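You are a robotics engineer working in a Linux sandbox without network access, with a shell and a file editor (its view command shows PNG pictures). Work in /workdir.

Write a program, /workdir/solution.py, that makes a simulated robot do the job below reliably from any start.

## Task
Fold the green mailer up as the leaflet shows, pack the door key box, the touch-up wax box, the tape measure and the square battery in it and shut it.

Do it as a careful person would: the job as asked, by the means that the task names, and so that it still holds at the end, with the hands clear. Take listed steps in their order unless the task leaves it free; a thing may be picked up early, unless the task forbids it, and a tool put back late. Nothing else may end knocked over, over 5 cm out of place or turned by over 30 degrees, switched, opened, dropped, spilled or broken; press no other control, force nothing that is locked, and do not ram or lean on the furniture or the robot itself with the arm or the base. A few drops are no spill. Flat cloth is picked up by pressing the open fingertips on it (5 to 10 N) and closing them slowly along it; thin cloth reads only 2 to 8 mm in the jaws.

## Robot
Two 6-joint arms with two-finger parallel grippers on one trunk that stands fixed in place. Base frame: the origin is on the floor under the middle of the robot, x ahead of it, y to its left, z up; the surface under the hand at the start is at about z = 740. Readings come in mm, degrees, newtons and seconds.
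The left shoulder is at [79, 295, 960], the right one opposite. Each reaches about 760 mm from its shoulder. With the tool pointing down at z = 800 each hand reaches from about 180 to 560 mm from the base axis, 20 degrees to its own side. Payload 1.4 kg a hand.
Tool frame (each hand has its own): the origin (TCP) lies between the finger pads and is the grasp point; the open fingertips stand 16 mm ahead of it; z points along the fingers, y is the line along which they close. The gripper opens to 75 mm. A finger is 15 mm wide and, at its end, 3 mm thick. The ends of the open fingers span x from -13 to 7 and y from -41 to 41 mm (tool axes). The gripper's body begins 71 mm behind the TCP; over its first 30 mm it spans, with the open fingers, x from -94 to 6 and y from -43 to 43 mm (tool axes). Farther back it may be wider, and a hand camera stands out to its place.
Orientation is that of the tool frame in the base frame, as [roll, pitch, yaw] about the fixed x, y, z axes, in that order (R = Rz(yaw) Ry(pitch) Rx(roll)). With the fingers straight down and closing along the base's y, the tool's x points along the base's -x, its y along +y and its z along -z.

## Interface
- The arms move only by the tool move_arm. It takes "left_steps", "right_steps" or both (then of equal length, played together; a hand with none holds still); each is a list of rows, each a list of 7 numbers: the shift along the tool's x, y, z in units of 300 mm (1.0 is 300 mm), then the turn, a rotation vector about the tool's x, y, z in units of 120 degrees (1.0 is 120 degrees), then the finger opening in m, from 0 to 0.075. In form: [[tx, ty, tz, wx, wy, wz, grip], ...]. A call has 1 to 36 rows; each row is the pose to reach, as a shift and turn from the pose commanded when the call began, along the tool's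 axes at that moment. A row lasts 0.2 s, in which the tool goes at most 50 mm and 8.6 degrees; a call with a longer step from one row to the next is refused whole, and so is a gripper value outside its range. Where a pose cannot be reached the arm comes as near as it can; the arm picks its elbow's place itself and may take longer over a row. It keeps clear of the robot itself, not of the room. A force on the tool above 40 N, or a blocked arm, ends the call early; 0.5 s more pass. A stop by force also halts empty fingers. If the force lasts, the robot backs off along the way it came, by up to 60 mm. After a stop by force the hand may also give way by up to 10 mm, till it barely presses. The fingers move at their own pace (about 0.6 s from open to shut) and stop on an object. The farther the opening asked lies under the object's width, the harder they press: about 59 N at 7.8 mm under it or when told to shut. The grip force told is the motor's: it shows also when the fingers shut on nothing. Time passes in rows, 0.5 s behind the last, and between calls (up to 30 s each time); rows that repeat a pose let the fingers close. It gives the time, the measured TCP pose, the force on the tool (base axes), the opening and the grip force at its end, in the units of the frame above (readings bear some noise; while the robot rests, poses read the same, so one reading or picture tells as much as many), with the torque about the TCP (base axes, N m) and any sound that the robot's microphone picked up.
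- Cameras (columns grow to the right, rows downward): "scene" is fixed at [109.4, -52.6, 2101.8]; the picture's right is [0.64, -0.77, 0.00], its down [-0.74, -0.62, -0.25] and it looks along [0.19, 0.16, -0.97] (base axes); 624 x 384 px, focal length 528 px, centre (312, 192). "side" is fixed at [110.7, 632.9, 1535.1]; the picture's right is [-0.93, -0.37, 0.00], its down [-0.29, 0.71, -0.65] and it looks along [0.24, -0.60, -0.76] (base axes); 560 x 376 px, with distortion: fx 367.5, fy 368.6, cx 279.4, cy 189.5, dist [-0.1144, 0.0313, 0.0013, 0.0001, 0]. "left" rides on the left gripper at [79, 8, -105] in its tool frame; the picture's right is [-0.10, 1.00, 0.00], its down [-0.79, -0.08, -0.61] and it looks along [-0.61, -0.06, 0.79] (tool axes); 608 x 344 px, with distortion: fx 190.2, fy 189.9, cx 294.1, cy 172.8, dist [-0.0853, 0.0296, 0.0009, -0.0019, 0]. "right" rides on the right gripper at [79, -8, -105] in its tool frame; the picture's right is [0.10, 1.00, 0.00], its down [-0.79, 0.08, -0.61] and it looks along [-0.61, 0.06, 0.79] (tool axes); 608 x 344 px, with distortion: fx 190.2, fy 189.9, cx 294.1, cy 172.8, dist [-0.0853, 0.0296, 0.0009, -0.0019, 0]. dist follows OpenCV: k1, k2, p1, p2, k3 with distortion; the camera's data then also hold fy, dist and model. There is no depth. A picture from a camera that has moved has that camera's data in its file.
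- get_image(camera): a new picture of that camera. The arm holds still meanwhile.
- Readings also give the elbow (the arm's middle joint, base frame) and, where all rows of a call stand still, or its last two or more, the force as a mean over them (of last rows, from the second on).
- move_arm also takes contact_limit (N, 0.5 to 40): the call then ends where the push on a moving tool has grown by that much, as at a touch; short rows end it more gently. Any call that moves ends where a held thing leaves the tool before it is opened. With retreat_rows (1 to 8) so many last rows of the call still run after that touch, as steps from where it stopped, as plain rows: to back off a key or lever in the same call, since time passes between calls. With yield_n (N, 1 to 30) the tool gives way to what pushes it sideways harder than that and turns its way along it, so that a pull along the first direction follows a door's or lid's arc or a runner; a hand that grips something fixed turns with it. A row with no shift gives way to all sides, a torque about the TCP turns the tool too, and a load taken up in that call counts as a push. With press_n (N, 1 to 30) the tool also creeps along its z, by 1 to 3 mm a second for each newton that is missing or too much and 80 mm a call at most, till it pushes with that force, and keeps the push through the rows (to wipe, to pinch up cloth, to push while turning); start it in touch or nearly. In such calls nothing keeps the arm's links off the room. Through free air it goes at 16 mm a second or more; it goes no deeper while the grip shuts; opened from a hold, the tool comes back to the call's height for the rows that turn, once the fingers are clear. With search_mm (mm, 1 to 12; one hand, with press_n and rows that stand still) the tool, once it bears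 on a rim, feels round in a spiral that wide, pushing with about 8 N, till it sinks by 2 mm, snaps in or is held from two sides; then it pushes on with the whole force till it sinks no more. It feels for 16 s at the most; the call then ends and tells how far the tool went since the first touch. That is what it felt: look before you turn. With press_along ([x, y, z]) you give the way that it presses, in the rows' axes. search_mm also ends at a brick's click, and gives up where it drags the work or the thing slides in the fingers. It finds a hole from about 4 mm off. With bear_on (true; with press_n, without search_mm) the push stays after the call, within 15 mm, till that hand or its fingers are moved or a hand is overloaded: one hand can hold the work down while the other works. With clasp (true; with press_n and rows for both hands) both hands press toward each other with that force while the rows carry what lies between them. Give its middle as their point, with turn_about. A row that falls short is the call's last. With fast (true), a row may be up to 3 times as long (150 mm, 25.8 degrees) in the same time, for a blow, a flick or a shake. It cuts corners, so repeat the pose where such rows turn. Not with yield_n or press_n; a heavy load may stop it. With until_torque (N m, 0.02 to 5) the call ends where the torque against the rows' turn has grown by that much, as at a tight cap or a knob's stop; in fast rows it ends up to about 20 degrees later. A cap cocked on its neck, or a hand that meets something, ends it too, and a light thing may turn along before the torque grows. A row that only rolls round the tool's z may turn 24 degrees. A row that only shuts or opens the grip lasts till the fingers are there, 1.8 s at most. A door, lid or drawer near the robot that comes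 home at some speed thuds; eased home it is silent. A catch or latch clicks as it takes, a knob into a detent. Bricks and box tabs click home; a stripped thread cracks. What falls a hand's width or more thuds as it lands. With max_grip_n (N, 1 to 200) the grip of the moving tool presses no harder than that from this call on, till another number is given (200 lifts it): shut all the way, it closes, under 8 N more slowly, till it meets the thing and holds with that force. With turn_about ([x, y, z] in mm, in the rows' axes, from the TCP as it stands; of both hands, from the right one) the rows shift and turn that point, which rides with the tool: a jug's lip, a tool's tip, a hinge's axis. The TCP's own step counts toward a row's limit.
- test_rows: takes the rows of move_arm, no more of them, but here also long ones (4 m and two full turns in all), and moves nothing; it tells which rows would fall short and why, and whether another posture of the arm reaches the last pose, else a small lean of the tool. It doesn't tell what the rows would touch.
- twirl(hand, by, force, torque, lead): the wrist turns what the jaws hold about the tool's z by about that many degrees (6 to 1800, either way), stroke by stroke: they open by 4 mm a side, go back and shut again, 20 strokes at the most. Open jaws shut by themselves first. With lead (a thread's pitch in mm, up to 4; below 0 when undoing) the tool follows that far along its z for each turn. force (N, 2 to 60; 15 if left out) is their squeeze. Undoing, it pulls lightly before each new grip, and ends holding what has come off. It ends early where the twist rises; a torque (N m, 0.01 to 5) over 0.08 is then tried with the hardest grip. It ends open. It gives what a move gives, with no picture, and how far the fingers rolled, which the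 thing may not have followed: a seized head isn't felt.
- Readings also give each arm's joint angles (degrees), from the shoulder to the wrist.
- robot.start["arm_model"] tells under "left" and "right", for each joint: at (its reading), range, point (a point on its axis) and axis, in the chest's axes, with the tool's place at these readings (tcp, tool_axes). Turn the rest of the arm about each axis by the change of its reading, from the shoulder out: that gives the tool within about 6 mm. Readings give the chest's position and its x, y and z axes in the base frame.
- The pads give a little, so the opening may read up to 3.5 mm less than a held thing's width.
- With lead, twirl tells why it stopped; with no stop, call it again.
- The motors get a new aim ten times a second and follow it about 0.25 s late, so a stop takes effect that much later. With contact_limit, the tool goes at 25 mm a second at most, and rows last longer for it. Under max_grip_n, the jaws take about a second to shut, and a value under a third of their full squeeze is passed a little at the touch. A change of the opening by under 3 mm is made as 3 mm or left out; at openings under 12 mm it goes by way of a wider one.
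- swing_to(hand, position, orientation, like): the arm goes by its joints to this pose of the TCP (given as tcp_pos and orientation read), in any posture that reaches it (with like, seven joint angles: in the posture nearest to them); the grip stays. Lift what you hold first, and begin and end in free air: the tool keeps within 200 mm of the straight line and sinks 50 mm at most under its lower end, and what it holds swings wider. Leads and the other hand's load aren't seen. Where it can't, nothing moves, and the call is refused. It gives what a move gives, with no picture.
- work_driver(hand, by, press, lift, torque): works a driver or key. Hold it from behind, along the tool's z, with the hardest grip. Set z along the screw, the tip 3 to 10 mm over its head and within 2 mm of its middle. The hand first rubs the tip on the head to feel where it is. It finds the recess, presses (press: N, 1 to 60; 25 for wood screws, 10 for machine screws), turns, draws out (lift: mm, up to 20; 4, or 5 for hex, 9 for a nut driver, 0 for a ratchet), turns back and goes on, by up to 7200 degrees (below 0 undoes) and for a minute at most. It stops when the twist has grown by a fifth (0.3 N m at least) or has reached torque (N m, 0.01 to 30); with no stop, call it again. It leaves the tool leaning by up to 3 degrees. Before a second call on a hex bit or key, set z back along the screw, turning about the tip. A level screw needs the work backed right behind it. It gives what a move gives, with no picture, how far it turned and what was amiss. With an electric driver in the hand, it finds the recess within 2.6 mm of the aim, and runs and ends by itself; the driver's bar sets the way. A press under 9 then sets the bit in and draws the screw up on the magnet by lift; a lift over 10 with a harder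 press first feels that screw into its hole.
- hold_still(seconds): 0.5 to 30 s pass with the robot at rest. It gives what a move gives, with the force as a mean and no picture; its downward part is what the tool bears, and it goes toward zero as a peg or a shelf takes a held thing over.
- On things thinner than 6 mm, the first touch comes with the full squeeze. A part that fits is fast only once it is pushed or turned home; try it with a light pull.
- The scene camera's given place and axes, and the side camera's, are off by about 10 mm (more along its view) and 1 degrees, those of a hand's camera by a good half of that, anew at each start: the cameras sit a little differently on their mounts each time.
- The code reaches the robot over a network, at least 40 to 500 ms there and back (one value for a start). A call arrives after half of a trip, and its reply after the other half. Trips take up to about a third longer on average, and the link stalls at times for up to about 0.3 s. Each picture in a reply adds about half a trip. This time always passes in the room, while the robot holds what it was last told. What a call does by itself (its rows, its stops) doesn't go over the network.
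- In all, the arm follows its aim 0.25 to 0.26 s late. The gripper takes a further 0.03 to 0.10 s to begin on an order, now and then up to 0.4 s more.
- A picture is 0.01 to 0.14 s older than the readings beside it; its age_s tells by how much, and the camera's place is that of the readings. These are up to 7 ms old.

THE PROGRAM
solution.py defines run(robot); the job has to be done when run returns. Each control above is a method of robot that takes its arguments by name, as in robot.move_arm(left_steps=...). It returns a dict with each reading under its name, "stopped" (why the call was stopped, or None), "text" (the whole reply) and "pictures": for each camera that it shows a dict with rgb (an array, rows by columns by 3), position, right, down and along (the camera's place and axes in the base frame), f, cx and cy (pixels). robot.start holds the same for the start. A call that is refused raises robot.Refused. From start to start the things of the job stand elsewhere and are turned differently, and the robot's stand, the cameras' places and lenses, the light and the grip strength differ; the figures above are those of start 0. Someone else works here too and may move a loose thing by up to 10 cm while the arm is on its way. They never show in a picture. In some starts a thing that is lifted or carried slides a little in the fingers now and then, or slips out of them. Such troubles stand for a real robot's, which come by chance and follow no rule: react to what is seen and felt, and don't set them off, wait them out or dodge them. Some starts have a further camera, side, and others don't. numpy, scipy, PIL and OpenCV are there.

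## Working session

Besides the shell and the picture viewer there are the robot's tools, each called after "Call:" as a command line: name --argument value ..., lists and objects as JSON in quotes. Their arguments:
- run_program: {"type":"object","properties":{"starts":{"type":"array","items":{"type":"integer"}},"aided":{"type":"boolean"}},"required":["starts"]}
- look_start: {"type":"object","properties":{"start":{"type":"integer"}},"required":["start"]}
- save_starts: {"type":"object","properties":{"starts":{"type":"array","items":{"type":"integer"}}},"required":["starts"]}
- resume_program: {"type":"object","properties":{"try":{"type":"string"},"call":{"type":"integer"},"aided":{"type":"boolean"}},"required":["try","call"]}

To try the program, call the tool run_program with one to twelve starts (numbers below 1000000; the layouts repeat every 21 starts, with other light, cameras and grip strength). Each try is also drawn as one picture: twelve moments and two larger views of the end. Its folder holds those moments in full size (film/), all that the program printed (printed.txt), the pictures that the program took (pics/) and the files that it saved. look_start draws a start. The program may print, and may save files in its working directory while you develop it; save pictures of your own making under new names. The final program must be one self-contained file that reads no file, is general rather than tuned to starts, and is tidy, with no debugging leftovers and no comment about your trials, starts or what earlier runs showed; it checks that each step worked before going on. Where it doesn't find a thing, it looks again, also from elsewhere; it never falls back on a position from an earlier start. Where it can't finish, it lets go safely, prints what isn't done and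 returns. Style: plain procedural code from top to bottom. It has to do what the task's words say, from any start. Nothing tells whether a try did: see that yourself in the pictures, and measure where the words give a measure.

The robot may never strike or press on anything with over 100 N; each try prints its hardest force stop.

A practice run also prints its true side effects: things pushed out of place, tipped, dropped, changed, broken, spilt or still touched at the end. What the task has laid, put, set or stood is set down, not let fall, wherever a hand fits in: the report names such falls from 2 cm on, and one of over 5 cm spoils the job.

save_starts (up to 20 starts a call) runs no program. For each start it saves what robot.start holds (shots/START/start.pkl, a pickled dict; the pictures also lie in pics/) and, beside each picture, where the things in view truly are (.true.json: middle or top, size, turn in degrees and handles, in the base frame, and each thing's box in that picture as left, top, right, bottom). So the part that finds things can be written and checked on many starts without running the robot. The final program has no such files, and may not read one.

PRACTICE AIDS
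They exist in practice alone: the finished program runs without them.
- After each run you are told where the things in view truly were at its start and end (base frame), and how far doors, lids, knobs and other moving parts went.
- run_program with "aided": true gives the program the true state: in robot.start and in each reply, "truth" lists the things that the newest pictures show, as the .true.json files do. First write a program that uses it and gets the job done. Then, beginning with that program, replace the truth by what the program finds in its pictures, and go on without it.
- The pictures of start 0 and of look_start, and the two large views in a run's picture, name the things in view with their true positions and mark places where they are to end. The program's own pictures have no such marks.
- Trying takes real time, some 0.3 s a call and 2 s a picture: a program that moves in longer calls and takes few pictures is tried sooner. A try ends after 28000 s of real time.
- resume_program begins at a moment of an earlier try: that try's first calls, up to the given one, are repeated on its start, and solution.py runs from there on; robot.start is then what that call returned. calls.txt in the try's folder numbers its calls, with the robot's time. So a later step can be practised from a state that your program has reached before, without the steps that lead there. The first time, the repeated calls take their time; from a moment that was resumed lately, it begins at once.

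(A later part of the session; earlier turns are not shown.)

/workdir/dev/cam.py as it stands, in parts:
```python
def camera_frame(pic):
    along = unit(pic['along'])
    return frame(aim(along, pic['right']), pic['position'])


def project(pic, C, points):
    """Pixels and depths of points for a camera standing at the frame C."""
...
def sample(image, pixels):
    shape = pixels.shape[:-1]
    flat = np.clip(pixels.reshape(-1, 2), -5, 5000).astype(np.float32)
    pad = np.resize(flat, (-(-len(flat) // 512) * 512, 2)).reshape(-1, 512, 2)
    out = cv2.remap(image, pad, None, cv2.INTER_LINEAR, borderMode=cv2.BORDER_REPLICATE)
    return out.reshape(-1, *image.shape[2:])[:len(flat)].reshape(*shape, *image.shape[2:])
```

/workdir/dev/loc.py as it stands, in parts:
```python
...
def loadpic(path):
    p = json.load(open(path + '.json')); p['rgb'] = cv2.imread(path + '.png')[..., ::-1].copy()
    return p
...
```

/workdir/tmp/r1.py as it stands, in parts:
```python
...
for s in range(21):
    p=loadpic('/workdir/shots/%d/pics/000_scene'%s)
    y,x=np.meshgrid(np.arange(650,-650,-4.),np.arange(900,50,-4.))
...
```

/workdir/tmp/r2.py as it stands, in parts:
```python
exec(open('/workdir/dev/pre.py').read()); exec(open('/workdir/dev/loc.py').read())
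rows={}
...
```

```bash
cd /workdir; cat dev/act.py
```

```text
TIP = np.array([2, 0, 13.5])
STIFFNESS = np.array([80, 80, 80, 10, 10, 10])


def other(hand):
    return HANDS[1 - HANDS.index(hand)]


def side_of(hand):
    return 1 if hand == 'left' else -1


def width(hand):
    return S['reply'][hand + '_gripper_width']


def pose(point, z, x, jaw=(0, 0, 0), box=None):
    """The hand's pose with a fingertip at this point of the box frame; jaw leads from the middle of the tips to that tip."""
    R = aim(z, x)
    offset = [2, np.sign(R[:, 1] @ jaw) * np.linalg.norm(jaw), 13.5]
    return (S['box'] if box is None else box) @ frame(R, np.asarray(point, float) - R @ offset)


def shifted(T, by):
    return frame(T[:3, :3], T[:3, 3] + by)


def pressing(hand, T, force):
    """The pose to ask for so that the fingertips, held up at the pose T, push with this force."""
    q = joints_for(hand, T)[0]
    levers = np.array([apply(pose_for(hand, q + e), TIP) - apply(pose_for(hand, q - e), TIP) for e in np.eye(6)]) / 2
    return pose_for(hand, q + np.degrees(np.degrees(levers @ force) / 1000 / STIFFNESS))


def upright(hand, point, lean=15):
    return pose(point, [0, -side_of(hand) * sin(lean), -cos(lean)], -X, box=np.eye(4))


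def rest_pose(hand):
    return upright(hand, [320, 380 * side_of(hand), 880], 0)


def wrapped(degrees):
    return (degrees + 180) % 360 - 180


def place_of(box):
    return np.array([box[0, 3], box[1, 3], np.degrees(np.arctan2(box[1, 0], box[0, 0]))])


def drag_blank(goal, limit):
    """Slide the flat blank toward the goal under one fingertip of each hand, by 50 degrees at most."""
    start = place_of(S['box'])
    turn = wrapped(goal[2] - start[2])
    share = min(1.0, 50 / max(abs(turn), 1))
    boxes = []
    for s in np.linspace(0, share, 7):
        box = box_frame(start + s * np.r_[goal[:2] - start[:2], turn])
        box[0, 3] -= max(0, apply(box, EDGE_POINT)[:, 0].max() - limit)
        boxes.append(box)
    boxes[0] = S['box']
    spots = np.array([(u, v, CARD) for u in range(-180, 181, 20) for v in range(-90, 251, 20)], float)
    inside = [any(cv2.pointPolygonTest(np.array(p[3], np.float32), (u, v), False) >= 0 for p in PANELS.values()) for u, v, _ in spots]
    spots = spots[inside & (np.linalg.norm(spots[:, None] - EDGE_POINT, axis=2).min(1) > 14)]
    tracks = np.stack([apply(box, spots) for box in boxes], 1)
    paths = {}
    for h in HANDS:
        liked = [np.clip(limit - 240, 330, 400), tracks[:, :, 1].mean() + 110 * side_of(h)]
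        track = tracks[np.argmin((((tracks[:, :, :2] - liked) * [1, 1.3]) ** 2).sum(2).max(1))]
        paths[h] = [upright(h, p) for p in track]
    drive({h: [shifted(paths[h][0], 70 * Z), shifted(paths[h][0], 25 * Z)] for h in HANDS}, {h: 0 for h in HANDS})
    ahead = {h: shifted(paths[h][-1], 16 * (paths[h][-1] - paths[h][-2])[:3, 3] / max(3, np.linalg.norm((paths[h][-1] - paths[h][-2])[:3, 3]))) for h in HANDS}
    drive({h: [shifted(paths[h][0], -9 * Z)] for h in HANDS}, step=6); state('pressed', *HANDS)
    drive({h: [shifted(T, -9 * Z) for T in paths[h] + [ahead[h]]] for h in HANDS}, step=8, rest=1)
    print('lag', [(where(h) - paths[h][-1])[:3, 3] for h in HANDS], [S['reply'][h + '_ft_force'] for h in HANDS], place_of(boxes[-1]))
    drive({h: [shifted(paths[h][-1], 15 * Z)] for h in HANDS}, step=5)
    drive({h: [shifted(paths[h][-1], 70 * Z)] for h in HANDS})
    S['box'] = boxes[-1]


def across(v, z, lean, jaw=0.0, x=20, box=None):
    """A pose for the blank lying crosswise: x mm beyond its middle, the fingers pointing toward the lid by lean."""
    near = -np.sign(S['box'][0, 0])
    return pose([-near * x, v, z], [0, sin(lean), -cos(lean)], near * X, jaw * Y, box)


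def on_front(angle, radius=34, raised=0):
    """The hand gripping the front wall, with the base raised about the back crease."""
    box = S['box'] @ inv(panel_frames({'back': raised})['back'])
    return across(-54 - radius * cos(angle), CARD / 2 + radius * sin(angle), 90 - angle, box=box)


def lift_front_edge(hand):
    """Pinch the front wall between its edge and the base and roll the hand, so that the edge stays raised."""
    move(hand, across(-42, 60, 2.5, 37.5, 28), across(-42, 25, 2.5, 37.5, 28), grip=75, max_grip_n=200)
    move(hand, across(-42, -38, 2.5, 37.5, 28), step=6, rest=1); state('press', hand)
    move(hand, grip=0, max_grip_n=12, rest=3); state('shut', hand)
    if width(hand) < 45:
        return
    jaw = width(hand) / 2
    move(hand, across(-42, -38, -22, jaw, 28), turn=3, rest=15); state('rolled', hand)
    move(hand, across(-42, -10, -22, jaw, 28), step=8)
    move(hand, grip=75, rest=1)
    move(hand, across(-42, 30, -22, 37.5, 28), step=10, max_grip_n=200); state('off', hand)


def crease_long_walls(hand):
    back = other(hand)
    drive({hand: [across(-90, 70, 10), across(-150, 40, 60, -17), across(-130, 15, 60, -17)],
           back: [across(130, 100, -30), across(100, 50, -30), across(85, 20, -30)]}, {hand: 34, back: 0})
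    drive({hand: [across(-124, 5, 60, -17), across(-122, -4, 60, -17)], back: [across(85, 1, -30), pressing(back, across(85, 0, -30), -14 * Z)]}, step=5); state('down', hand, back)
    move(hand, across(-88, -4, 60, -17), step=5, rest=1); state('under', hand)
    move(hand, on_front(30), grip=0, rest=3); state('grip', hand, back)
    move(hand, *[on_front(30 - a / 4, raised=a) for a in range(10, 71, 10)], rest=2); state('raised', hand, back)
    move(back, across(85, 1, -30), across(85, 15, -30), step=8)
    drive({hand: [on_front(30 - a / 4, raised=a) for a in (60, 45, 30, 15, 0)], back: [across(100, 50, -30), across(130, 100, -30), across(140, 140, -30)]}); state('lowered', hand, back)
    move(hand, *[on_front(a) for a in (45, 60, 75, 90, 105, 115, 100, 85, 70, 60)]); state('60', hand)
    move(hand, grip=30, rest=1)
    move(hand, on_front(60, 90)); state('off', hand)


def behind(v, sign, radius, angle, lean):
    """The shut fingers against the outside of a long wall."""
    return across(v + sign * (radius * cos(angle) + 4 * sin(angle)), CARD / 2 + radius * sin(angle) - 4 * cos(angle), -sign * lean)


def in_box(vector):
    return S['box'][:3, :3] @ vector


def overfold_long_walls(hand):
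    back = other(hand)
    drive({hand: [across(-140, 70, 45), behind(-54, -1, 45, 25, 55)], back: [across(40, 110, -25), across(24, 18, -25)]}, {hand: 0, back: 0})
    move(back, across(24, 1, -25), pressing(back, across(24, 0, -25), -14 * Z), step=5); state('hold', hand, back)
    front = [pressing(hand, behind(-54, -1, 42, a, lean), in_box(force)) for a, lean, force in
             ((60, 55, (0, 1, 0)), (90, 55, (0, 4, -1)), (115, 50, (0, 4.5, -4)), (138, 50, (0, 3, -7.5)))]
    move(hand, *front, step=6, rest=3); state('flat', hand, back)
    move(back, across(24, 1, -25), across(24, 20, -25), step=8)
    move(back, across(80, 120, -25), across(220, 190, -40), across(300, 130, -55), across(290, 40, -60), across(210, 35, -60)); state('round', hand, back)
    move(back, *[behind(54, 1, r, a, lean) for r, a, lean in ((150, 28, 60), (150, 45, 60), (145, 62, 60), (100, 70, 60), (65, 75, 60), (45, 82, 55))], step=12); state('80', back)
    rear = [pressing(back, behind(54, 1, 42, a, lean), in_box(force)) for a, lean, force in
            ((90, 50, (0, -3, -1)), (115, 40, (0, -4.5, -4)), (140, 25, (0, -3, -8)))]
    move(back, *rear, step=6, rest=3); state('pressed', hand, back)
    S['reply'] = S['robot'].hold_still(seconds=25); state('held', hand, back)
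    move(back, *rear[::-1], behind(54, 1, 45, 70, 55), across(130, 60, -55), step=10); state('back off', back)
    move(hand, *front[::-1], across(-140, 70, 45), step=10); state('front off', hand)


def over_front(hand, u, z, lean, wall=90, out=0):
    """The hand astride the front wall, leaning along it toward its own side, with the camera on that side."""
    s = -side_of(hand)
    box = S['box'] @ frame(rot(X, 90 - wall), [0, -54, 0])
    return pose([s * u, -out, z], [-s * sin(lean), 0, -cos(lean)], s * X, box=box)


def turn_box(hand, goal):
    """Take the box by its front wall and slide it round to the goal."""
    start = place_of(S['box'])
    move(hand, across(130, 260, -20), over_front(hand, 30, 280, 0), over_front(hand, 30, 80, 0, 84, 5), grip=60)
    move(hand, over_front(hand, 30, 34, 0, 84, 5), step=10)
    move(hand, over_front(hand, 30, 34, 0, 84), grip=0, rest=3); state('taken', hand)
    assert width(hand) > 1.2
    held = inv(S['box']) @ S['goal'][hand]
    boxes = [box_frame(start + s * np.r_[goal[:2] - start[:2], wrapped(goal[2] - start[2])]) for s in np.linspace(0, 1, 7)]
    move(hand, *[shifted(box @ held, 2 * Z) for box in boxes], step=12, turn=3.5, rest=1)
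    S['box'] = boxes[-1]; state('turned', hand)
    move(hand, grip=50, rest=1)
    move(hand, over_front(hand, 30, 100, 0, 84))


def holding(hand, wall):
    return over_front(hand, 44, 38, 36, wall)


def take_front(hand, wall):
    wide = over_front(hand, 44, 38, 36, 84, 4)
    travel(hand, shifted(wide, in_box([-side_of(hand) * 90, -25, 80])), grip=54)
    move(hand, shifted(wide, 45 * Z))
    move(hand, wide, step=10)
    move(hand, holding(hand, 84), grip=0, rest=3)
    assert width(hand) > 1.2
    move(hand, pressing(hand, holding(hand, wall), -10 * Z), step=6); state('front held', hand)


def release_front(hand):
    move(hand, holding(hand, 86), step=8)
    move(hand, grip=44, rest=1)
    move(hand, shifted(holding(hand, 86), 45 * Z), shifted(holding(hand, 86), in_box([-side_of(hand) * 90, -25, 80])))


def on_ear(hand, end, angle, out, near, twist, z, radius=36):
    s = -side_of(hand)
    point = [s * (85 + radius * cos(angle) + 6 * sin(angle)), end * (58 - radius * sin(angle) + 6 * cos(angle)), z]
    return pose(point, [-s * sin(out) / cos(out), sin(near) / cos(near), -1], [-s * cos(twist), -sin(twist), 0])


EAR_COURSE = {1: np.array([(-35, 42, -15, 0, 23), (10, 42, -12, 0, 23), (45, 42, 0, 0, 27), (90, 38, 20, 10, 30), (125, 32, 28, 10, 28), (160, 28, 32, 10, 27)]),
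              -1: np.array([(-35, 30, 10, 20, 24), (0, 30, 10, 20, 24), (45, 30, 5, 20, 27), (90, 30, 0, 15, 27), (125, 25, -5, 15, 27), (148, 25, -10, 15, 27)])}


def between(table, value):
    return [np.interp(value, table[:, 0], column) for column in table.T]


def fold_ear(hand, end):
    s = -side_of(hand)
    angles = np.arange(-35, 161, 15)
    path = [on_ear(hand, end, *between(EAR_COURSE[end], a)) for a in angles]
    push = [in_box([-s * sin(a), -end * cos(a), 0]) * np.clip(a / 10, 0, 2.5) for a in angles]
    move(hand, shifted(path[0], in_box([s * 70, 0, 50])), shifted(path[0], in_box([s * 40, 0, 10])), path[0], grip=0); state('at ear', hand)
    for k in range(0, 14, 2):
        move(hand, *[pressing(hand, T, F) for T, F in zip(path[k:k + 2], push[k:])], step=8); state('ear %d' % angles[k + 1], hand)
    move(hand, rest=10); state('ear', hand, other(hand))
    move(hand, *path[:-7:-1], shifted(path[-7], in_box([s * 70, 0, 20])), step=15); state('let go', hand)


def from_side(hand, u, v, z, lean, near=0, jaw=0.0):
    """A pose at the box's end on the hand's own side; with jaw, the point is the inner fingertip."""
    s = -side_of(hand)
    R = rot(Y, s * lean) @ rot(X, near)
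    return pose([s * u, v, z], R @ -Z, R @ -Y, R @ X * -s * jaw)


def on_inner_wall(hand, outer, roll, lean, near, opening, radius=40):
    """The inner fingertip against the side flap, with its outer wall and its roll at these angles."""
    F = panel_frames({'right outer': outer, 'right top': roll / 2, 'right inner': roll / 2})['right inner']
    u, _, z = apply(F, [153.2 + radius, 0, -2 * cos(roll / 2)])
    return from_side(hand, u, -10, z, lean, near, opening / 2)


ROLL = np.array([(8, 0, 60, 0, 0), (30, 15, 60, 0, 0), (50, 30, 60, 5, 0), (65, 45, 60, 10, 40), (80, 60, 58, 15, 66), (90, 80, 52, 20, 72),
                 (92, 100, 42, 25, 64), (92, 120, 30, 25, 54), (92, 140, 18, 25, 42), (92, 160, 8, 25, 28), (91, 170, 4, 25, 19), (90, 180, -2, 25, 12)])


def clicks():
    return S['reply']['text'].count('click')


def right_back_wall(hand):
    """Push the back wall upright from behind."""
    way = [from_side(hand, 200, -5, 50, 58), from_side(hand, 190, 95, 35, 70), from_side(hand, 75, 95, 35, 70)]
    move(hand, *way, grip=0)
    move(hand, from_side(hand, 75, 52, 35, 70), way[2], step=6)
    move(hand, *way[1::-1]); state('righted', hand)


def raise_side_wall(hand):
    holder = other(hand)
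    above = holding(holder, 88)
    drive({holder: [above, shifted(above, 32 * Z)], hand: [from_side(hand, 240, -28, 60, 55), from_side(hand, 240, -28, 25, 60)]}, {hand: 0}, step=15); state('lifted', hand, holder)
    move(hand, from_side(hand, 230, -28, 6, 60), from_side(hand, 196, -28, 6, 60), step=10); state('under', hand)
    drive({holder: [shifted(above, 28 * Z), above, pressing(holder, above, -12 * Z)],
           hand: [from_side(hand, 190, -25, 30, 60), from_side(hand, 175, -20, 40, 60), from_side(hand, 160, -15, 46, 60)]}, step=8); state('down', hand, holder)
    ckpt('entered')


def crease_wall_top(hand):
    s = -side_of(hand)
    for u, z, lean, inward, down in ((143, 64, 64, 1, 0), (119, 78, 68, 2, 0), (92, 83, 72, 3, 0), (78, 81, 76, 5, 2), (69, 73, 80, 4, 5), (66, 64, 82, 2, 8), (66, 60, 82, 2, 10)):
        move(hand, pressing(hand, from_side(hand, u, -5, z, lean, 10), in_box([-s * inward, 0, -down])), step=8); state('top %d %d' % (u, z), hand)
    move(hand, rest=15); state('held', hand)
    move(hand, from_side(hand, 68, -5, 72, 80, 10), from_side(hand, 85, -5, 85, 74, 10), from_side(hand, 120, -5, 80, 66, 10), from_side(hand, 150, -10, 60, 60, 5), step=10); state('sprung', hand)


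def roll_side_wall(hand):
    heard = 0
    move(hand, from_side(hand, 160, -10, 60, 60, 5), step=15)
    for r in ROLL[3:]:
        move(hand, on_inner_wall(hand, *r), grip=r[4], step=6, turn=3); state('roll %d' % r[1], hand)
        heard += clicks()
    S['heard'] = heard


def seat_side_wall(hand):
    heard = S['heard']
    for z in (36, 46, 52, 49):
        if heard >= 2:
            break
        move(hand, from_side(hand, 85, -5, z, 6, 25), grip=18, step=5, rest=1); state('raised', hand)
        move(hand, grip=0, rest=3); state('pinched', hand)
        heard += clicks()
        for lean in (-10, -18, -25):
            move(hand, pressing(hand, from_side(hand, 85, -5, z, lean, 25), -8 * Z), step=4, turn=3, rest=1); state('lean %d' % lean, hand)
            heard += clicks()
        move(hand, from_side(hand, 85, -5, z, -8, 25), grip=20, step=5, turn=4); state('open', hand)
        heard += clicks()
    move(hand, grip=24, rest=1)
    move(hand, from_side(hand, 85, -5, 60, 0, 25), from_side(hand, 100, -20, 100, 10, 25), from_side(hand, 190, -20, 130, 30, 15), grip=30); state('off', hand)


def on_wing(hand, angle, radius=39):
    s = -side_of(hand)
    _, out, near, twist = between(WING_COURSE, angle)
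    point = [s * (77 + radius * cos(angle) + 3 * sin(angle)), 54 - 9 * cos(angle) - radius * sin(angle) + 3 * cos(angle), 108]
    return pose(point, [-s * sin(out) / cos(out), sin(near) / cos(near), -1], [-s * cos(twist), -sin(twist), 0])


WING_COURSE = np.array(((-45, 55, -15, 0), (0, 55, -15, 0), (45, 50, 0, 0), (90, 42, 20, 10), (125, 38, 30, 10), (175, 34, 38, 10)))


def fold_wing(hand):
    s = -side_of(hand)
    start = shifted(on_wing(hand, 0), in_box([0, 30, 0]))
    travel(hand, shifted(start, in_box([s * 110, -60, 30])), grip=0)
    move(hand, shifted(start, in_box([s * 50, 0, 10])), start); state('at wing', hand)
    for a in range(0, 171, 15):
        move(hand, pressing(hand, on_wing(hand, a), in_box([-s * sin(a), -cos(a), 0]) * 4.5), step=6); state('wing %d' % a, hand)
    move(hand, rest=10); state('wing', hand, other(hand))
    move(hand, *[on_wing(hand, a) for a in range(165, 59, -15)], shifted(on_wing(hand, 60), in_box([s * 80, -10, 20])), step=15); state('let go', hand)


def lid_frame(panel, lid, tuck=0):
    return panel_frames({'back': 90, 'lid': lid, 'tuck': tuck})[panel]


def holding_tuck(hand, lid, tuck, out=0, slant=12):
    s = -side_of(hand)
    return pose([s * (44 + out), 246, CARD / 2], [-s * cos(slant), -sin(slant), 0], -Y, box=S['box'] @ lid_frame('tuck', lid, tuck))


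def crease_tuck(hand):
    move(hand, holding_tuck(hand, 0, 0, 130), holding_tuck(hand, 0, 0, 50), grip=50)
    move(hand, holding_tuck(hand, 0, 0), step=12)
    move(hand, grip=0, rest=3); state('tuck taken', hand)
    path = [holding_tuck(hand, -a / 7, a) for a in range(10, 121, 5)]
    path = [T for T in path if joints_for(hand, T)[1] > 2]
    move(hand, *path, turn=4, rest=15); state('tuck %d' % (5 + 5 * len(path)), hand)
    move(hand, *path[:7:-1], holding_tuck(hand, 0, 55), turn=5)
    move(hand, grip=24, rest=1)
    move(hand, holding_tuck(hand, 0, 55, 120)); state('tuck off', hand)


def astride_lid(hand, point, near, jaw):
    s = -side_of(hand)
    R = rot(X, near) @ rot(Y, s * 30)
    return pose(point + s * 5 * X, R @ -Z, R @ X * s, R @ Y * jaw)


def on_tuck(hand, lid, tuck, near, opening, inward=0, closing=0):
    """The front fingertip on the tuck flap, pushing toward the lid's crease and round it."""
    point = apply(lid_frame('tuck', lid, tuck), [0, np.interp(tuck, [55, 100], [257, 252]), -1])
    radial = unit([0, 54, 58] - point)
    return pressing(hand, astride_lid(hand, point, near, -opening / 2), in_box(inward * radial + closing * np.cross(radial, X)))


def on_lid(hand, lid, near, opening, force=0):
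    """The rear fingertip on the lid."""
    point = apply(lid_frame('lid', lid), [0, 185, -1])
    return pressing(hand, astride_lid(hand, point, near, opening / 2), in_box([0, -cos(lid), -sin(lid)]) * force)


CLOSING = ((0, 60, 8, 60, 2, 0.5), (2, 76, 6, 58, 5, 1), (4, 92, 3, 52, 6, 0.5), (4, 100, 0, 39, 6, 0), (5, 115, 0, 32, 5, 0), (6, 130, 0, 27, 4, 0.5),
           (20, 130, 8, 27, 3, 2), (35, 130, 18, 27, 2.5, 2), (50, 130, 29, 27, 1.5, 2), (62, 130, 37, 27, 1, 2), (71, 130, 43, 27, 0.5, 2))


def shut_lid(hand):
    start = on_tuck(hand, 0, 52, 10, 60)
    travel(hand, shifted(start, in_box([-side_of(hand) * 150, -30, 30])), grip=60)
    move(hand, shifted(start, 25 * Z), shifted(start, 8 * Z)); state('over tuck', hand)
    for row in CLOSING:
        move(hand, on_tuck(hand, *row), grip=row[3], step=6, turn=3); state('lid %d %d' % row[:2], hand)
    for lid, near, opening, force in ((72, 25, 42, 3), (74, 10, 56, 4), (80, 0, 66, 6), (90, 0, 66, 10)):
        move(hand, on_lid(hand, lid, near, opening, force), grip=opening, step=5, turn=3); state('lid %d' % lid, hand)
    move(hand, rest=15)
    move(hand, on_lid(hand, 90, 0, 66), shifted(on_lid(hand, 90, 0, 66), 60 * Z), step=8); state('shut', hand)
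    drive({h: [rest_pose(h)] for h in HANDS}); state('away')
```

```bash
cd /workdir; cat dev/dbg.py dev/e7.py dev/mk.py dev/clear.py dev/view.py dev/pre.py dev/loc.py dev/mont.py
```

```text
import pickle, re
np.set_printoptions(precision=1, suppress=True, linewidth=200)
DOWN = np.diag([-1., 1, -1])
LOG = []
def truth():
    return {t['name'].replace('green mailer ', ''): t for t in S.get('seen', S['reply']).get('truth', [])}
def true_box(r=None):
    t = {t['name']: t for t in (r or S['reply'])['truth']}['green mailer']
    return frame(rot(Z, t['yaw']), [t['centre'][0], t['centre'][1], 740.0])
def short(n):
    return ''.join(w[0] for w in n.split()).upper() if ' ' in n else n
def angles(r=None):
    r = r or S['reply']
    out = []
    for t in r.get('truth', []):
        if t['name'] == 'green mailer': out.append('box(%d,%d,%d;%d,%d)' % (*(np.array(t['centre']) - [0, 0, 741]), t['yaw'], t['tilt']))
    return ' '.join(out + sorted('%s=%.0f' % (short(t['name'][13:]), t['now']) for t in r.get('truth', []) if 'now' in t and abs(t['now']) > 0.9))
def show(tag, *hands):
    r = S['reply']
    for h in hands:
        T = reading(h); C = S['cmd'][h]
        print(tag, h[0], 't%.1f' % r['clock'], 'p', T[:3, 3], 'p-cmd', T[:3, 3] - C[:3, 3], 'rot', C[:3, :3] @ turn_of(inv(C) @ T), 'F', np.array(r[h + '_ft_force']), 'w', r[h + '_gripper_width'], r['stopped'] or '')
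def snap(cam, tag=''):
    p = look(cam)
    LOG.append({'tag': tag, 'cam': cam, 'pic': p, 'reply': {k: v for k, v in S['reply'].items() if k != 'pictures'}, 'truth': S['seen'].get('truth'), 'cmd': dict(S['cmd'])})
    pickle.dump(LOG, open('log.pkl', 'wb'))
    return p

def tool(tip, z, x, offset=(0, 0, 16)):
    """pose in the world for a tip given in the box frame"""
    R = aim(z, x)
    return S['box'] @ frame(R, np.asarray(tip, float) - R @ offset)
def tip(h, offset=(0, 0, 16)):
    return apply(inv(S['box']) @ where(h), offset)
def tell(tag, *hands):
    r = S['reply']
    for h in hands:
        G = apply(inv(S['box']) @ S['goal'][h], [0, 0, 16])
        print(tag, h[0], 't%.0f' % r['clock'], 'tip', tip(h), 'goal', G, 'F', np.array(r[h + '_ft_force']) @ S['box'][:3, :3], 'w', r[h + '_gripper_width'], r['stopped'] or '', r.get('sound') or '')
def calibrate():
    t = {t['name']: t for t in S['reply']['truth']}['green mailer']
    S['places'] = [np.array([t['centre'][0], t['centre'][1], t['yaw']])]
    S['box'] = box_frame(S['places'][0])
    c = S['box'][:3, 3]
    park = {'left': frame(DOWN, [300, 330, 900]), 'right': frame(DOWN, [300, -330, 900])}
    drive({h: [park[h]] for h in HANDS}, step=35, turn=6)
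    for h in HANDS:
        s = 1 if h == 'left' else -1
        pics = []
        for d, z, x in (([20, 60 * s, 100], [0, 0, -1], [-1, 0, 0]), ([0, -30 * s, 60], [0, -0.4 * s, -1], [-1, 0, 0]), ([20, 70 * s, 60], [0.1, -0.3 * s, -1], [0, s, 0]), ([-50, 20 * s, 60], [0.4, 0, -1], [-1, 0.5 * s, 0])):
            move(h, frame(aim(z, x), c + d), rest=1, step=35, turn=6)
            pics.append(photo(h))
        print('mount', fit_mount(h, pics), S['mount'][h][:3, 3], [sight_blank(p) for p in pics])
        move(h, park[h], step=35, turn=6)
    r = fit_arms()
    print('res', np.abs(r).max(), np.std(r), S['places'], S['error'])
def save_state():
    print('STATE', repr({k: S[k] for k in ('places',)}))
    pickle.dump({k: v for k, v in S.items() if k not in ('robot', 'reply', 'seen')}, open('state_%d.pkl' % S['reply']['clock'], 'wb'))
def test(h, *poses):
    rows = [inv(S['cmd'][h]) @ T for T in poses]
    r = S['robot'].test_rows(**{h + '_steps': [[*map(float, M[:3, 3] / 300), *map(float, turn_of(M) / 120), S['grip'][h] / 1000] for M in rows]})
    return r
import copy, base64, zlib
CK = {}
class Counter:
    def __init__(s, robot, n=0): s.robot, s.n, s.start, s.Refused = robot, n, robot.start, robot.Refused
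    def __getattr__(s, name):
        def f(**k):
            s.n += 1
            return getattr(s.robot, name)(**k)
        return f
def ckpt(name):
    CK[name] = (S['robot'].n, copy.deepcopy({k: v for k, v in S.items() if k not in ('robot', 'reply', 'seen')}))
    pickle.dump(CK, open('ckpt.pkl', 'wb'))
    note('CKPT', name, S['robot'].n)
def resume(robot):
    start_up(Counter(robot))
    if 'SAVED' in globals():
        name, n, st = pickle.loads(zlib.decompress(base64.b64decode(SAVED)))
        S.update(st); S['robot'].n = n
        return name
def true_angle(name):
    for t in S['reply']['truth']:
        if t['name'] == 'green mailer ' + name: return t['now']
def truth_pose():
    loc = {'front wall': (0, -54), 'back wall': (0, 54), 'right outer wall': (88.3, 0), 'left outer wall': (-88.3, 0)}
    t = {t['name']: t for t in S['reply']['truth']}['green mailer']
    return np.array([t['centre'][0], t['centre'][1], t['yaw']])
def follow_truth():
    """shift the believed box by what the truth has moved since the first call"""
    if 'truth0' not in S: S['truth0'] = (truth_pose(), S['places'][-1].copy())
    return box_frame(S['truth0'][1] + truth_pose() - S['truth0'][0])
def locate(*a, **k):
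    S['box'] = follow_truth()
def state(tag, *hands):
    r = S['reply']
    note(tag, *['%s%s w%.0f F%s' % (h[0], tip(h, (2, 0, 13.5)).round().astype(int), r[h + '_gripper_width'], (np.array(r[h + '_ft_force']) @ S['box'][:3, :3]).round().astype(int)) for h in hands], angles(), (r['stopped'] or '')[:60], *re.findall(r'[^\n]*(?:click|thud|crack|[Ss]ound|hear)[^\n]*', r['text'])[:1], *['SHORT ' + x[:75] for x in re.findall(r'row \d+: ([^)]*short[^)]*)', r['text'].replace(' (1 is at the shoulder)', ''))[:1]])

def note(*a):
    with open('log.txt', 'a') as f: print(*a, file=f)


def run(robot):
    at = resume(robot)
    steps = ['lifted', 'creased', 'walls', 'turned', 'ears1', 'ears2', 'pushed', 'raised', 'topped', 'rolled', 'side1', 'swapped', 'rolled2', 'side2', 'tuck', 'wing1', 'wing2', 'free', 'shut']
    for name in steps[steps.index(at) + 1:]:
        locate()
        if name == 'creased': crease_long_walls('left')
        if name == 'walls': overfold_long_walls('left')
        if name == 'turned':
            move('left', rest_pose('left'))
            turn_box('right', np.array([420, 0, -90]))
        if name == 'ears1':
            take_front('right', 83); locate(); fold_ear('left', 1); fold_ear('left', -1); release_front('right')
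        if name == 'ears2':
            travel('right', upright('right', [380, -250, 850], 30))
            take_front('left', 83); locate(); fold_ear('right', 1); fold_ear('right', -1)
        if name == 'pushed': right_back_wall('right')
        if name == 'raised': raise_side_wall('right')
        if name == 'topped': crease_wall_top('right')
        if name == 'rolled': right_back_wall('right'); roll_side_wall('right')
        if name == 'side1': seat_side_wall('right')
        if name == 'swapped':
            release_front('left')
            move('left', upright('left', [380, 250, 850], 30))
            locate(); take_front('right', 90)
        if name == 'rolled2': raise_side_wall('left'); locate(); crease_wall_top('left'); roll_side_wall('left')
        if name == 'side2': seat_side_wall('left')
        if name == 'wing1': fold_wing('left')
        if name == 'wing2':
            release_front('right'); travel('right', upright('right', [380, -250, 850], 30))
            locate(); take_front('left', 90); locate(); fold_wing('right')
        if name == 'tuck': crease_tuck('left')
        if name == 'free': release_front('left'); travel('left', upright('left', [380, 250, 880], 30))
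        if name == 'shut': shut_lid('right')
        ckpt(name)
        
import sys, pickle, base64, zlib, glob, py_compile
src = ''.join(open('/workdir/dev/%s.py' % f).read() for f in sys.argv[1].split())
if len(sys.argv) > 2:
    d = glob.glob('/workdir/runs/%s*' % sys.argv[2])[0]
    n, st = pickle.load(open(d + '/ckpt.pkl', 'rb'))[sys.argv[3]]
    src += '\nSAVED = %r\n' % base64.b64encode(zlib.compress(pickle.dumps((sys.argv[3], n, st))))
    print('resume', d.split('/')[-1], n)
open('/workdir/solution.py', 'w').write(src)
py_compile.compile('/workdir/solution.py', doraise=True)

SPH = [(0, [82, 0, -116], 16), (0, [31, 0, -120], 10), (0, [-42, 0, -91], 25), (0, [-45, 0, -115], 25), (0, [-9, 28, -80], 16), (0, [-9, -28, -80], 16), (0, [-82, 30, -83], 15), (0, [-82, -30, -83], 15),
       (0, [-9, 47, -33], 10), (0, [-9, -47, -33], 10), (0, [0, 39, 2], 6), (0, [0, -39, 2], 6), (0, [-50, 40, -55], 11), (0, [-50, -40, -55], 11),
       (1, [5, 0, 0], 28), (2, [77, 0, 83], 33), (2, [75, 0, 40], 28), (2, [7, 0, -5], 33), (2, [37, 0, 29], 18), (3, [-62, 0, 4], 29), (3, [-120, 0, 0], 30), (3, [-180, 0, 0], 30)]
SPH_R = np.array([s[2] for s in SPH], float)
def spheres(hand, T, w=75):
    side = 1 if hand == 'left' else -1
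    q, m = joints_for(hand, T)
    A = rot(Z, -side * q[0]); base = np.array([60, 300 * side, 960.])
    upper, fore, wrist = rot(Y, q[1]), rot(Y, q[1] + q[2] - 90), rot(Y, q[1] + q[2] + q[3] - 90)
    j5 = A @ (20 * X + upper @ [0, 0, 264.0]) + base + A @ fore @ [245, 0, 60]
    L = [T, frame(A @ wrist @ rot(Z, side * (q[4] - 90)), j5 + A @ wrist @ [74, 0, 0]), frame(A @ wrist, j5), frame(A @ fore, j5)]
    return np.array([apply(L[l], np.array(p, float) - (Y * np.sign(p[1]) * (75 - w) / 2 if 8 <= i < 14 else 0)) for i, (l, p, r) in enumerate(SPH)]), m
def body_gap(P):
    return (np.hypot(np.maximum(P[:, 0] - 171, 0), np.maximum(np.maximum(P[:, 2] - 864, 779 - P[:, 2]), 0)) - SPH_R).min()
def pair_gap(P, Q):
    return (np.linalg.norm(P[:, None] - Q[None], axis=2) - SPH_R[:, None] - SPH_R).min()
def gaps(L, R, wl=75, wr=75):
    (P, a), (Q, b) = spheres('left', L, wl), spheres('right', R, wr)
    return 'margin %.0f %.0f body %.0f %.0f pair %.0f' % (a, b, body_gap(P), body_gap(Q), pair_gap(P, Q))

def grid(lo, hi, d=6):
    ax = [np.linspace(a, b, max(2, int((b - a) / d) + 1)) for a, b in zip(lo, hi)]
    P = np.stack(np.meshgrid(*ax, indexing='ij'), -1).reshape(-1, 3)
    return P[((P == lo) | (P == hi)).any(1)]
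def finger_points():
    out = []
    for z in np.arange(13.5, -70, -3):
        x0 = np.interp(-z, [-13.5, 0, 30, 45, 52], [-3, -16, -35, -60, -88]); t = np.interp(-z, [-13.5, 14, 50], [3, 7, 21])
        out += [(x, y, z) for x in np.linspace(x0, 8, int((8 - x0) / 4) + 2) for y in (0, t * (1 if x > -40 else 0.6))]
    return np.array(out)
FP = finger_points(); BODY = grid([-94, -43, -101], [7, 43, -71]); CAMP = np.vstack([grid([68, -16, -132], [102, 16, -100]), grid([0, -8, -124], [70, 8, -108])])
BALL = np.random.default_rng(0).normal(size=(60, 3)); BALL /= np.linalg.norm(BALL, axis=1)[:, None]
def hand_parts(h, T, w):
    P, m = spheres(h, T, w)
    d = {'f+': apply(T, FP + [0, w / 2, 0]), 'f-': apply(T, (FP + [0, w / 2, 0]) * [1, -1, 1]), 'body': apply(T, BODY), 'cam': apply(T, CAMP)}
    for i in [3] + list(range(14, len(SPH))): d['w%d' % i] = P[i] + BALL * SPH_R[i]
    return d
def panel_gap(P, F, shape):
    q = apply(inv(F), P); A = np.array(shape, float); Bb = np.roll(A, -1, 0); E = Bb - A
    t = np.clip(((q[:, None, :2] - A) * E).sum(2) / np.maximum((E * E).sum(1), 1e-9), 0, 1)
    d = np.linalg.norm(q[:, None, :2] - A - t[..., None] * E, axis=2).min(1)
    cross = ((A[:, 1] > q[:, None, 1]) != (Bb[:, 1] > q[:, None, 1])) & (q[:, None, 0] < A[:, 0] + (q[:, None, 1] - A[:, 1]) * E[:, 0] / np.where(E[:, 1] == 0, 1e-9, E[:, 1]))
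    d[cross.sum(1) % 2 == 1] = 0
    return np.hypot(d, np.maximum(np.abs(q[:, 2] - CARD / 2) - CARD / 2, 0)).min()
from scipy.spatial import cKDTree
def check(tag, folds, box=None, near=10, **hands):
    box = S['box'] if box is None else box
    F = panel_frames(folds); out = []; parts = {}
    for h, (T, w) in hands.items():
        P, m = spheres(h, T, w); parts[h] = d = hand_parts(h, T, w)
        out.append('%s m%.0f slab%.0f' % (h[0].upper(), m, body_gap(P)))
        for k, P in d.items():
            g = {n: panel_gap(P, box @ F[n], PANELS[n][3]) for n in PANELS}; g['table'] = P[:, 2].min() - TABLE
            out += ['%s~%s %.0f' % (k, short(n), x) for n, x in g.items() if x < near]
    if len(parts) == 2:
        t = cKDTree(np.vstack(list(parts['left'].values())))
        g, k = min((t.query(P)[0].min(), k) for k, P in parts['right'].items())
        out.append('pair %.0f(%s)' % (g, k))
    print(tag, '|', ', '.join(out))
    SHOTS.append((tag, F, box, parts))
SHOTS = []
def render(views=((-1, -0.15, 0.35), (0.01, 0, 1)), pick=None, cols=6, size=300, scale=0.55):
    tiles = []
    for tag, F, box, parts in (SHOTS if pick is None else [SHOTS[i] for i in pick]):
        for v in views:
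            R = aim(-unit(v), np.cross(-unit(v), Z) if abs(v[2]) < 0.9 else -Y); c = box[:3, 3] + 90 * Z
            im = np.full((size, size, 3), 255, np.uint8); items = []
            for n in PANELS: items.append((apply(box @ F[n], [(*p, 1.5) for p in PANELS[n][3]]), (90, 190, 90), False))
            for h, d in parts.items():
                for k, P in d.items(): items.append((P, (220, 140, 90) if h == 'left' else (90, 120, 230), True))
            for P, col, hull in sorted(items, key=lambda i: -((i[0] - c) @ R)[:, 2].mean()):
                px = np.round(((P - c) @ R)[:, :2] * scale + size / 2).astype(np.int32)
                px = cv2.convexHull(px) if hull else px
                o = im.copy(); cv2.fillPoly(o, [px], col); im = cv2.addWeighted(o, .6, im, .4, 0); cv2.polylines(im, [px], True, (40, 40, 40), 1, cv2.LINE_AA)
            cv2.putText(im, tag, (3, 14), 0, .45, (0, 0, 0)); tiles.append(im)
    tiles += [0 * tiles[0]] * (-len(tiles) % cols)
    cv2.imwrite('/workdir/tmp/m.png', np.vstack([np.hstack(tiles[i:i + cols]) for i in range(0, len(tiles), cols)]))
for f in 'base cam model vis dbg act clear view'.split(): exec(open('/workdir/dev/%s.py'%f).read())
import sys, json, pickle, glob
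def loadpic(path):
    p = json.load(open(path + '.json')); p['rgb'] = cv2.imread(path + '.png')[..., ::-1].copy()
    return p
def rectify(pic, C, B, k=2.0, ur=(-230, 230), vr=(-130, 290), z=3.0):
    u, v = np.meshgrid(np.arange(ur[0], ur[1], 1 / k), np.arange(vr[1], vr[0], -1 / k))
    px, d = project(pic, C, apply(B, np.stack([u, v, u * 0 + z], -1)))
    return sample(pic['rgb'], px)
import sys,cv2,numpy as np
# usage: mont.py cols scale gain files...
cols=int(sys.argv[1]); sc=float(sys.argv[2]); gain=float(sys.argv[3]); fs=sys.argv[4:]
ims=[cv2.imread(f) for f in fs]
w,h=int(608*sc),int(344*sc)
out=[]
for f,i in zip(fs,ims):
    k=min(w/i.shape[1],h/i.shape[0]); j=cv2.resize(i,None,fx=k,fy=k,interpolation=cv2.INTER_CUBIC if k>1 else cv2.INTER_AREA)[:h,:w]
    j=(255*(j/255.)**(1/gain)).astype(np.uint8)
    c=np.zeros((h,w,3),np.uint8); c[:j.shape[0],:j.shape[1]]=j
    cv2.putText(c,f.split('/')[-1][:-4],(3,14),0,0.5,(0,255,255),1); out.append(c)
while len(out)%cols: out.append(np.zeros_like(out[0]))
cv2.imwrite('/workdir/tmp/m.png',np.vstack([np.hstack(out[i:i+cols]) for i in range(0,len(out),cols)]))
```

```bash
cd /workdir; ls shots/8 shots/8/pics; cat shots/8/pics/000_scene.true.json | head -c 2500; echo; cat shots/8/pics/000_scene.json; python3 dev/mont.py 2 1.3 1.2 shots/8/pics/000_scene.png shots/0/pics/000_scene.png shots/0/pics/000_side.png shots/0/pics/000_left.png; ls tmp | head -100
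```

```text
shots/8:
pics
start.pkl

shots/8/pics:
000_left.json
000_left.png
000_left.true.json
000_right.json
000_right.png
000_right.true.json
000_scene.json
000_scene.png
000_scene.true.json
000_side.json
000_side.png
000_side.true.json
{"time_s": 0.0, "things": [{"name": "green mailer", "centre": [286.0, -30.0, 741.0], "size": [176.0, 108.0, 3.0], "yaw": -112.0, "tilt": 0, "foot_top_z": [740.0, 743.0], "box": [311, 167, 382, 211]}, {"name": "door key box", "centre": [371.0, 364.0, 748.0], "size": [65.0, 40.0, 17.0], "yaw": 38.0, "tilt": 0, "foot_top_z": [740.0, 757.0], "box": [178, 211, 209, 237]}, {"name": "green mailer inside", "top": [289.0, -32.0, 743.0], "size": [132.0, 81.0], "yaw": -112.0}, {"name": "touch-up wax box", "centre": [205.0, 171.0, 748.0], "size": [70.0, 28.0, 17.0], "yaw": 166.0, "tilt": 0, "foot_top_z": [740.0, 757.0], "box": [282, 233, 296, 257]}, {"name": "tape measure", "centre": [334.0, -246.0, 748.0], "size": [44.0, 44.0, 17.0], "yaw": -125.0, "tilt": 0, "foot_top_z": [740.0, 757.0], "box": [399, 131, 416, 149]}, {"name": "square battery", "centre": [346.0, -352.0, 748.0], "size": [48.0, 26.0, 17.0], "yaw": 66.0, "tilt": 0, "foot_top_z": [740.0, 757.0], "box": [430, 115, 449, 127]}, {"name": "green mailer right back ear", "centre": [322.0, -161.0, 741.0], "handles": [[311.0, -177.0, 741.0]], "moves": "turns", "axis": [-0.93, 0.37, 0.0], "pivot": [332.0, -140.0, 741.0], "now": 0.0, "shut_open": [90.0, 0.0], "box": [373, 148, 393, 166]}, {"name": "green mailer left wall top", "centre": [341.0, 109.0, 741.0], "moves": "turns", "axis": [0.93, -0.37, 0.0], "pivot": [340.0, 106.0, 741.0], "now": 0.0, "shut_open": [90.0, 0.0], "box": [287, 180, 291, 212]}, {"name": "green mailer left inner wall", "centre": [353.0, 139.0, 741.0], "handles": [[360.0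, 158.0, 741.0]], "moves": "turns", "axis": [0.93, -0.37, 0.0], "pivot": [342.0, 112.0, 741.0], "now": 0.0, "shut_open": [90.0, 0.0], "box": [271, 175, 289, 212]}, {"name": "green mailer left outer wall", "centre": [329.0, 79.0, 741.0], "moves": "turns", "axis": [0.93, -0.37, 0.0], "pivot": [318.0, 52.0, 741.0], "now": -0.0, "shut_open": [90.0, 0.0], "box": [290, 172, 314, 213]}, {"name": "green mailer right lid wing", "centre": [403.0, -182.0, 741.0], "handles": [[406.0, -205.0, 741.0]], "moves": "turns", "axis": [-0.93, 0.37, 0.0], "pivot": [409.0, -162.0, 741.0], "now": 0.0, "shut_open": [90.0, 0.0], "box": [365, 116, 385, 147]}, {"name": "green mailer left front ear", "centre": [250.0, 101.0, 741.0], "handles": [[260.0, 116.0, 741.0]], "moves": "turns", "axis": [0.93, -0.37, 0.0], "pivot": [239.0, 80.0, 741.0], "now": -0.0, "shut_open": [90.0, 0.0], "box": [296, 212, 317, 232]}, {"name": "green mailer right outer wall", "c
{"position": [-114.1, 259.6, 2037.0], "right": [-0.4471, -0.8945, 0.0], "down": [-0.8378, 0.4187, -0.3503], "along": [0.3134, -0.1566, -0.9366], "f": 527.5, "cx": 312.0, "cy": 192.0, "age_s": 0.023}fitclear.py
g1.py
geo.py
k.py
kin.pkl
kin1.py
kin2.py
kp.py
kp2.py
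m.png
p1.py
p2.py
p3.py
p4.py
p5.py
p6.py
p7.py
p8.py
r1.py
r2.py
sfm.pkl
sfm.py
spheres.pkl
summ.py
t.py
```

View /workdir/tmp/m.png

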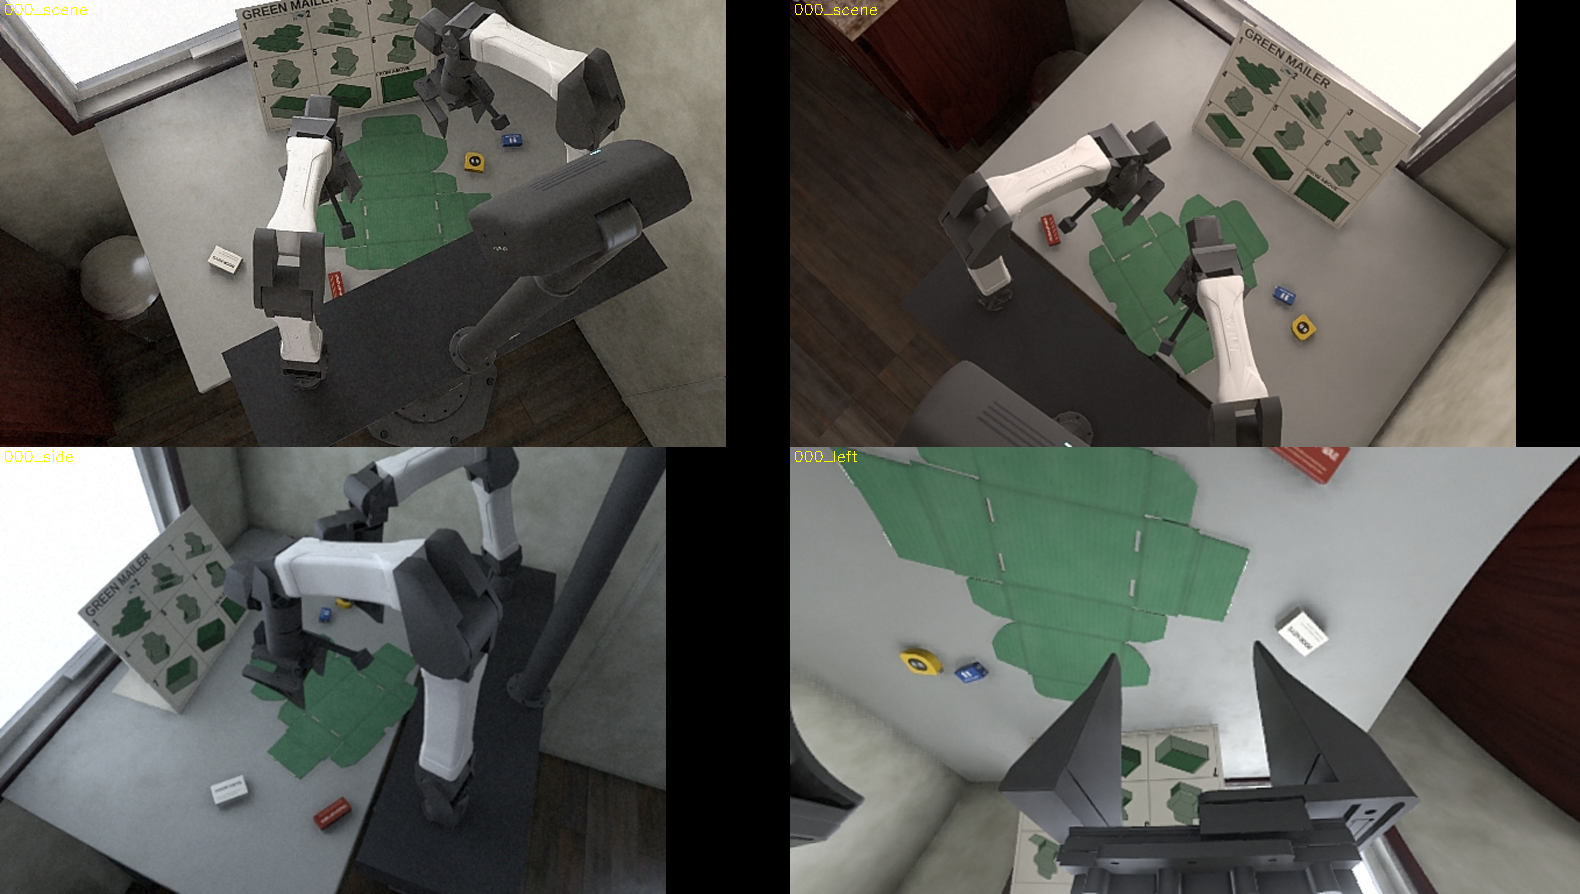

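```bash
cd /workdir; cat > tmp/l1.py <<'E'
exec(open('/workdir/dev/pre.py').read()); exec(open('/workdir/dev/loc.py').read())
tiles=[]
for s in map(int,sys.argv[1:]):
    p=loadpic('shots/%d/pics/000_scene'%s); C=camera_frame(p)
    k=0.55
    y,x=np.meshgrid(np.arange(450,-450,-1/k),np.arange(900,120,-1/k))
    px,d=project(p,C,np.stack([x,y,x*0+740],-1)); im=sample(p['rgb'],px)[...,::-1].copy()
    im=(255*(im/255.)**(1/1.3)).astype(np.uint8)
    for X0 in range(200,900,100):
        r=int((900-X0)*k); cv2.line(im,(0,r),(600,r),(0,255,255),1); cv2.putText(im,str(X0),(2,r-2),0,.4,(0,0,255))
    for Y0 in range(-400,401,200):
        c=int((450-Y0)*k); cv2.line(im,(c,0),(c,600),(0,255,255),1)
    cv2.putText(im,str(s),(60,20),0,.7,(255,0,0),2)
    tiles.append(im)
cv2.imwrite('tmp/m.png',np.vstack([np.hstack(tiles[i:i+3]) for i in range(0,len(tiles),3)]))
E
python3 tmp/l1.py 8 29 0 1 3 4 14 12 20
```

```text
(no output)
```

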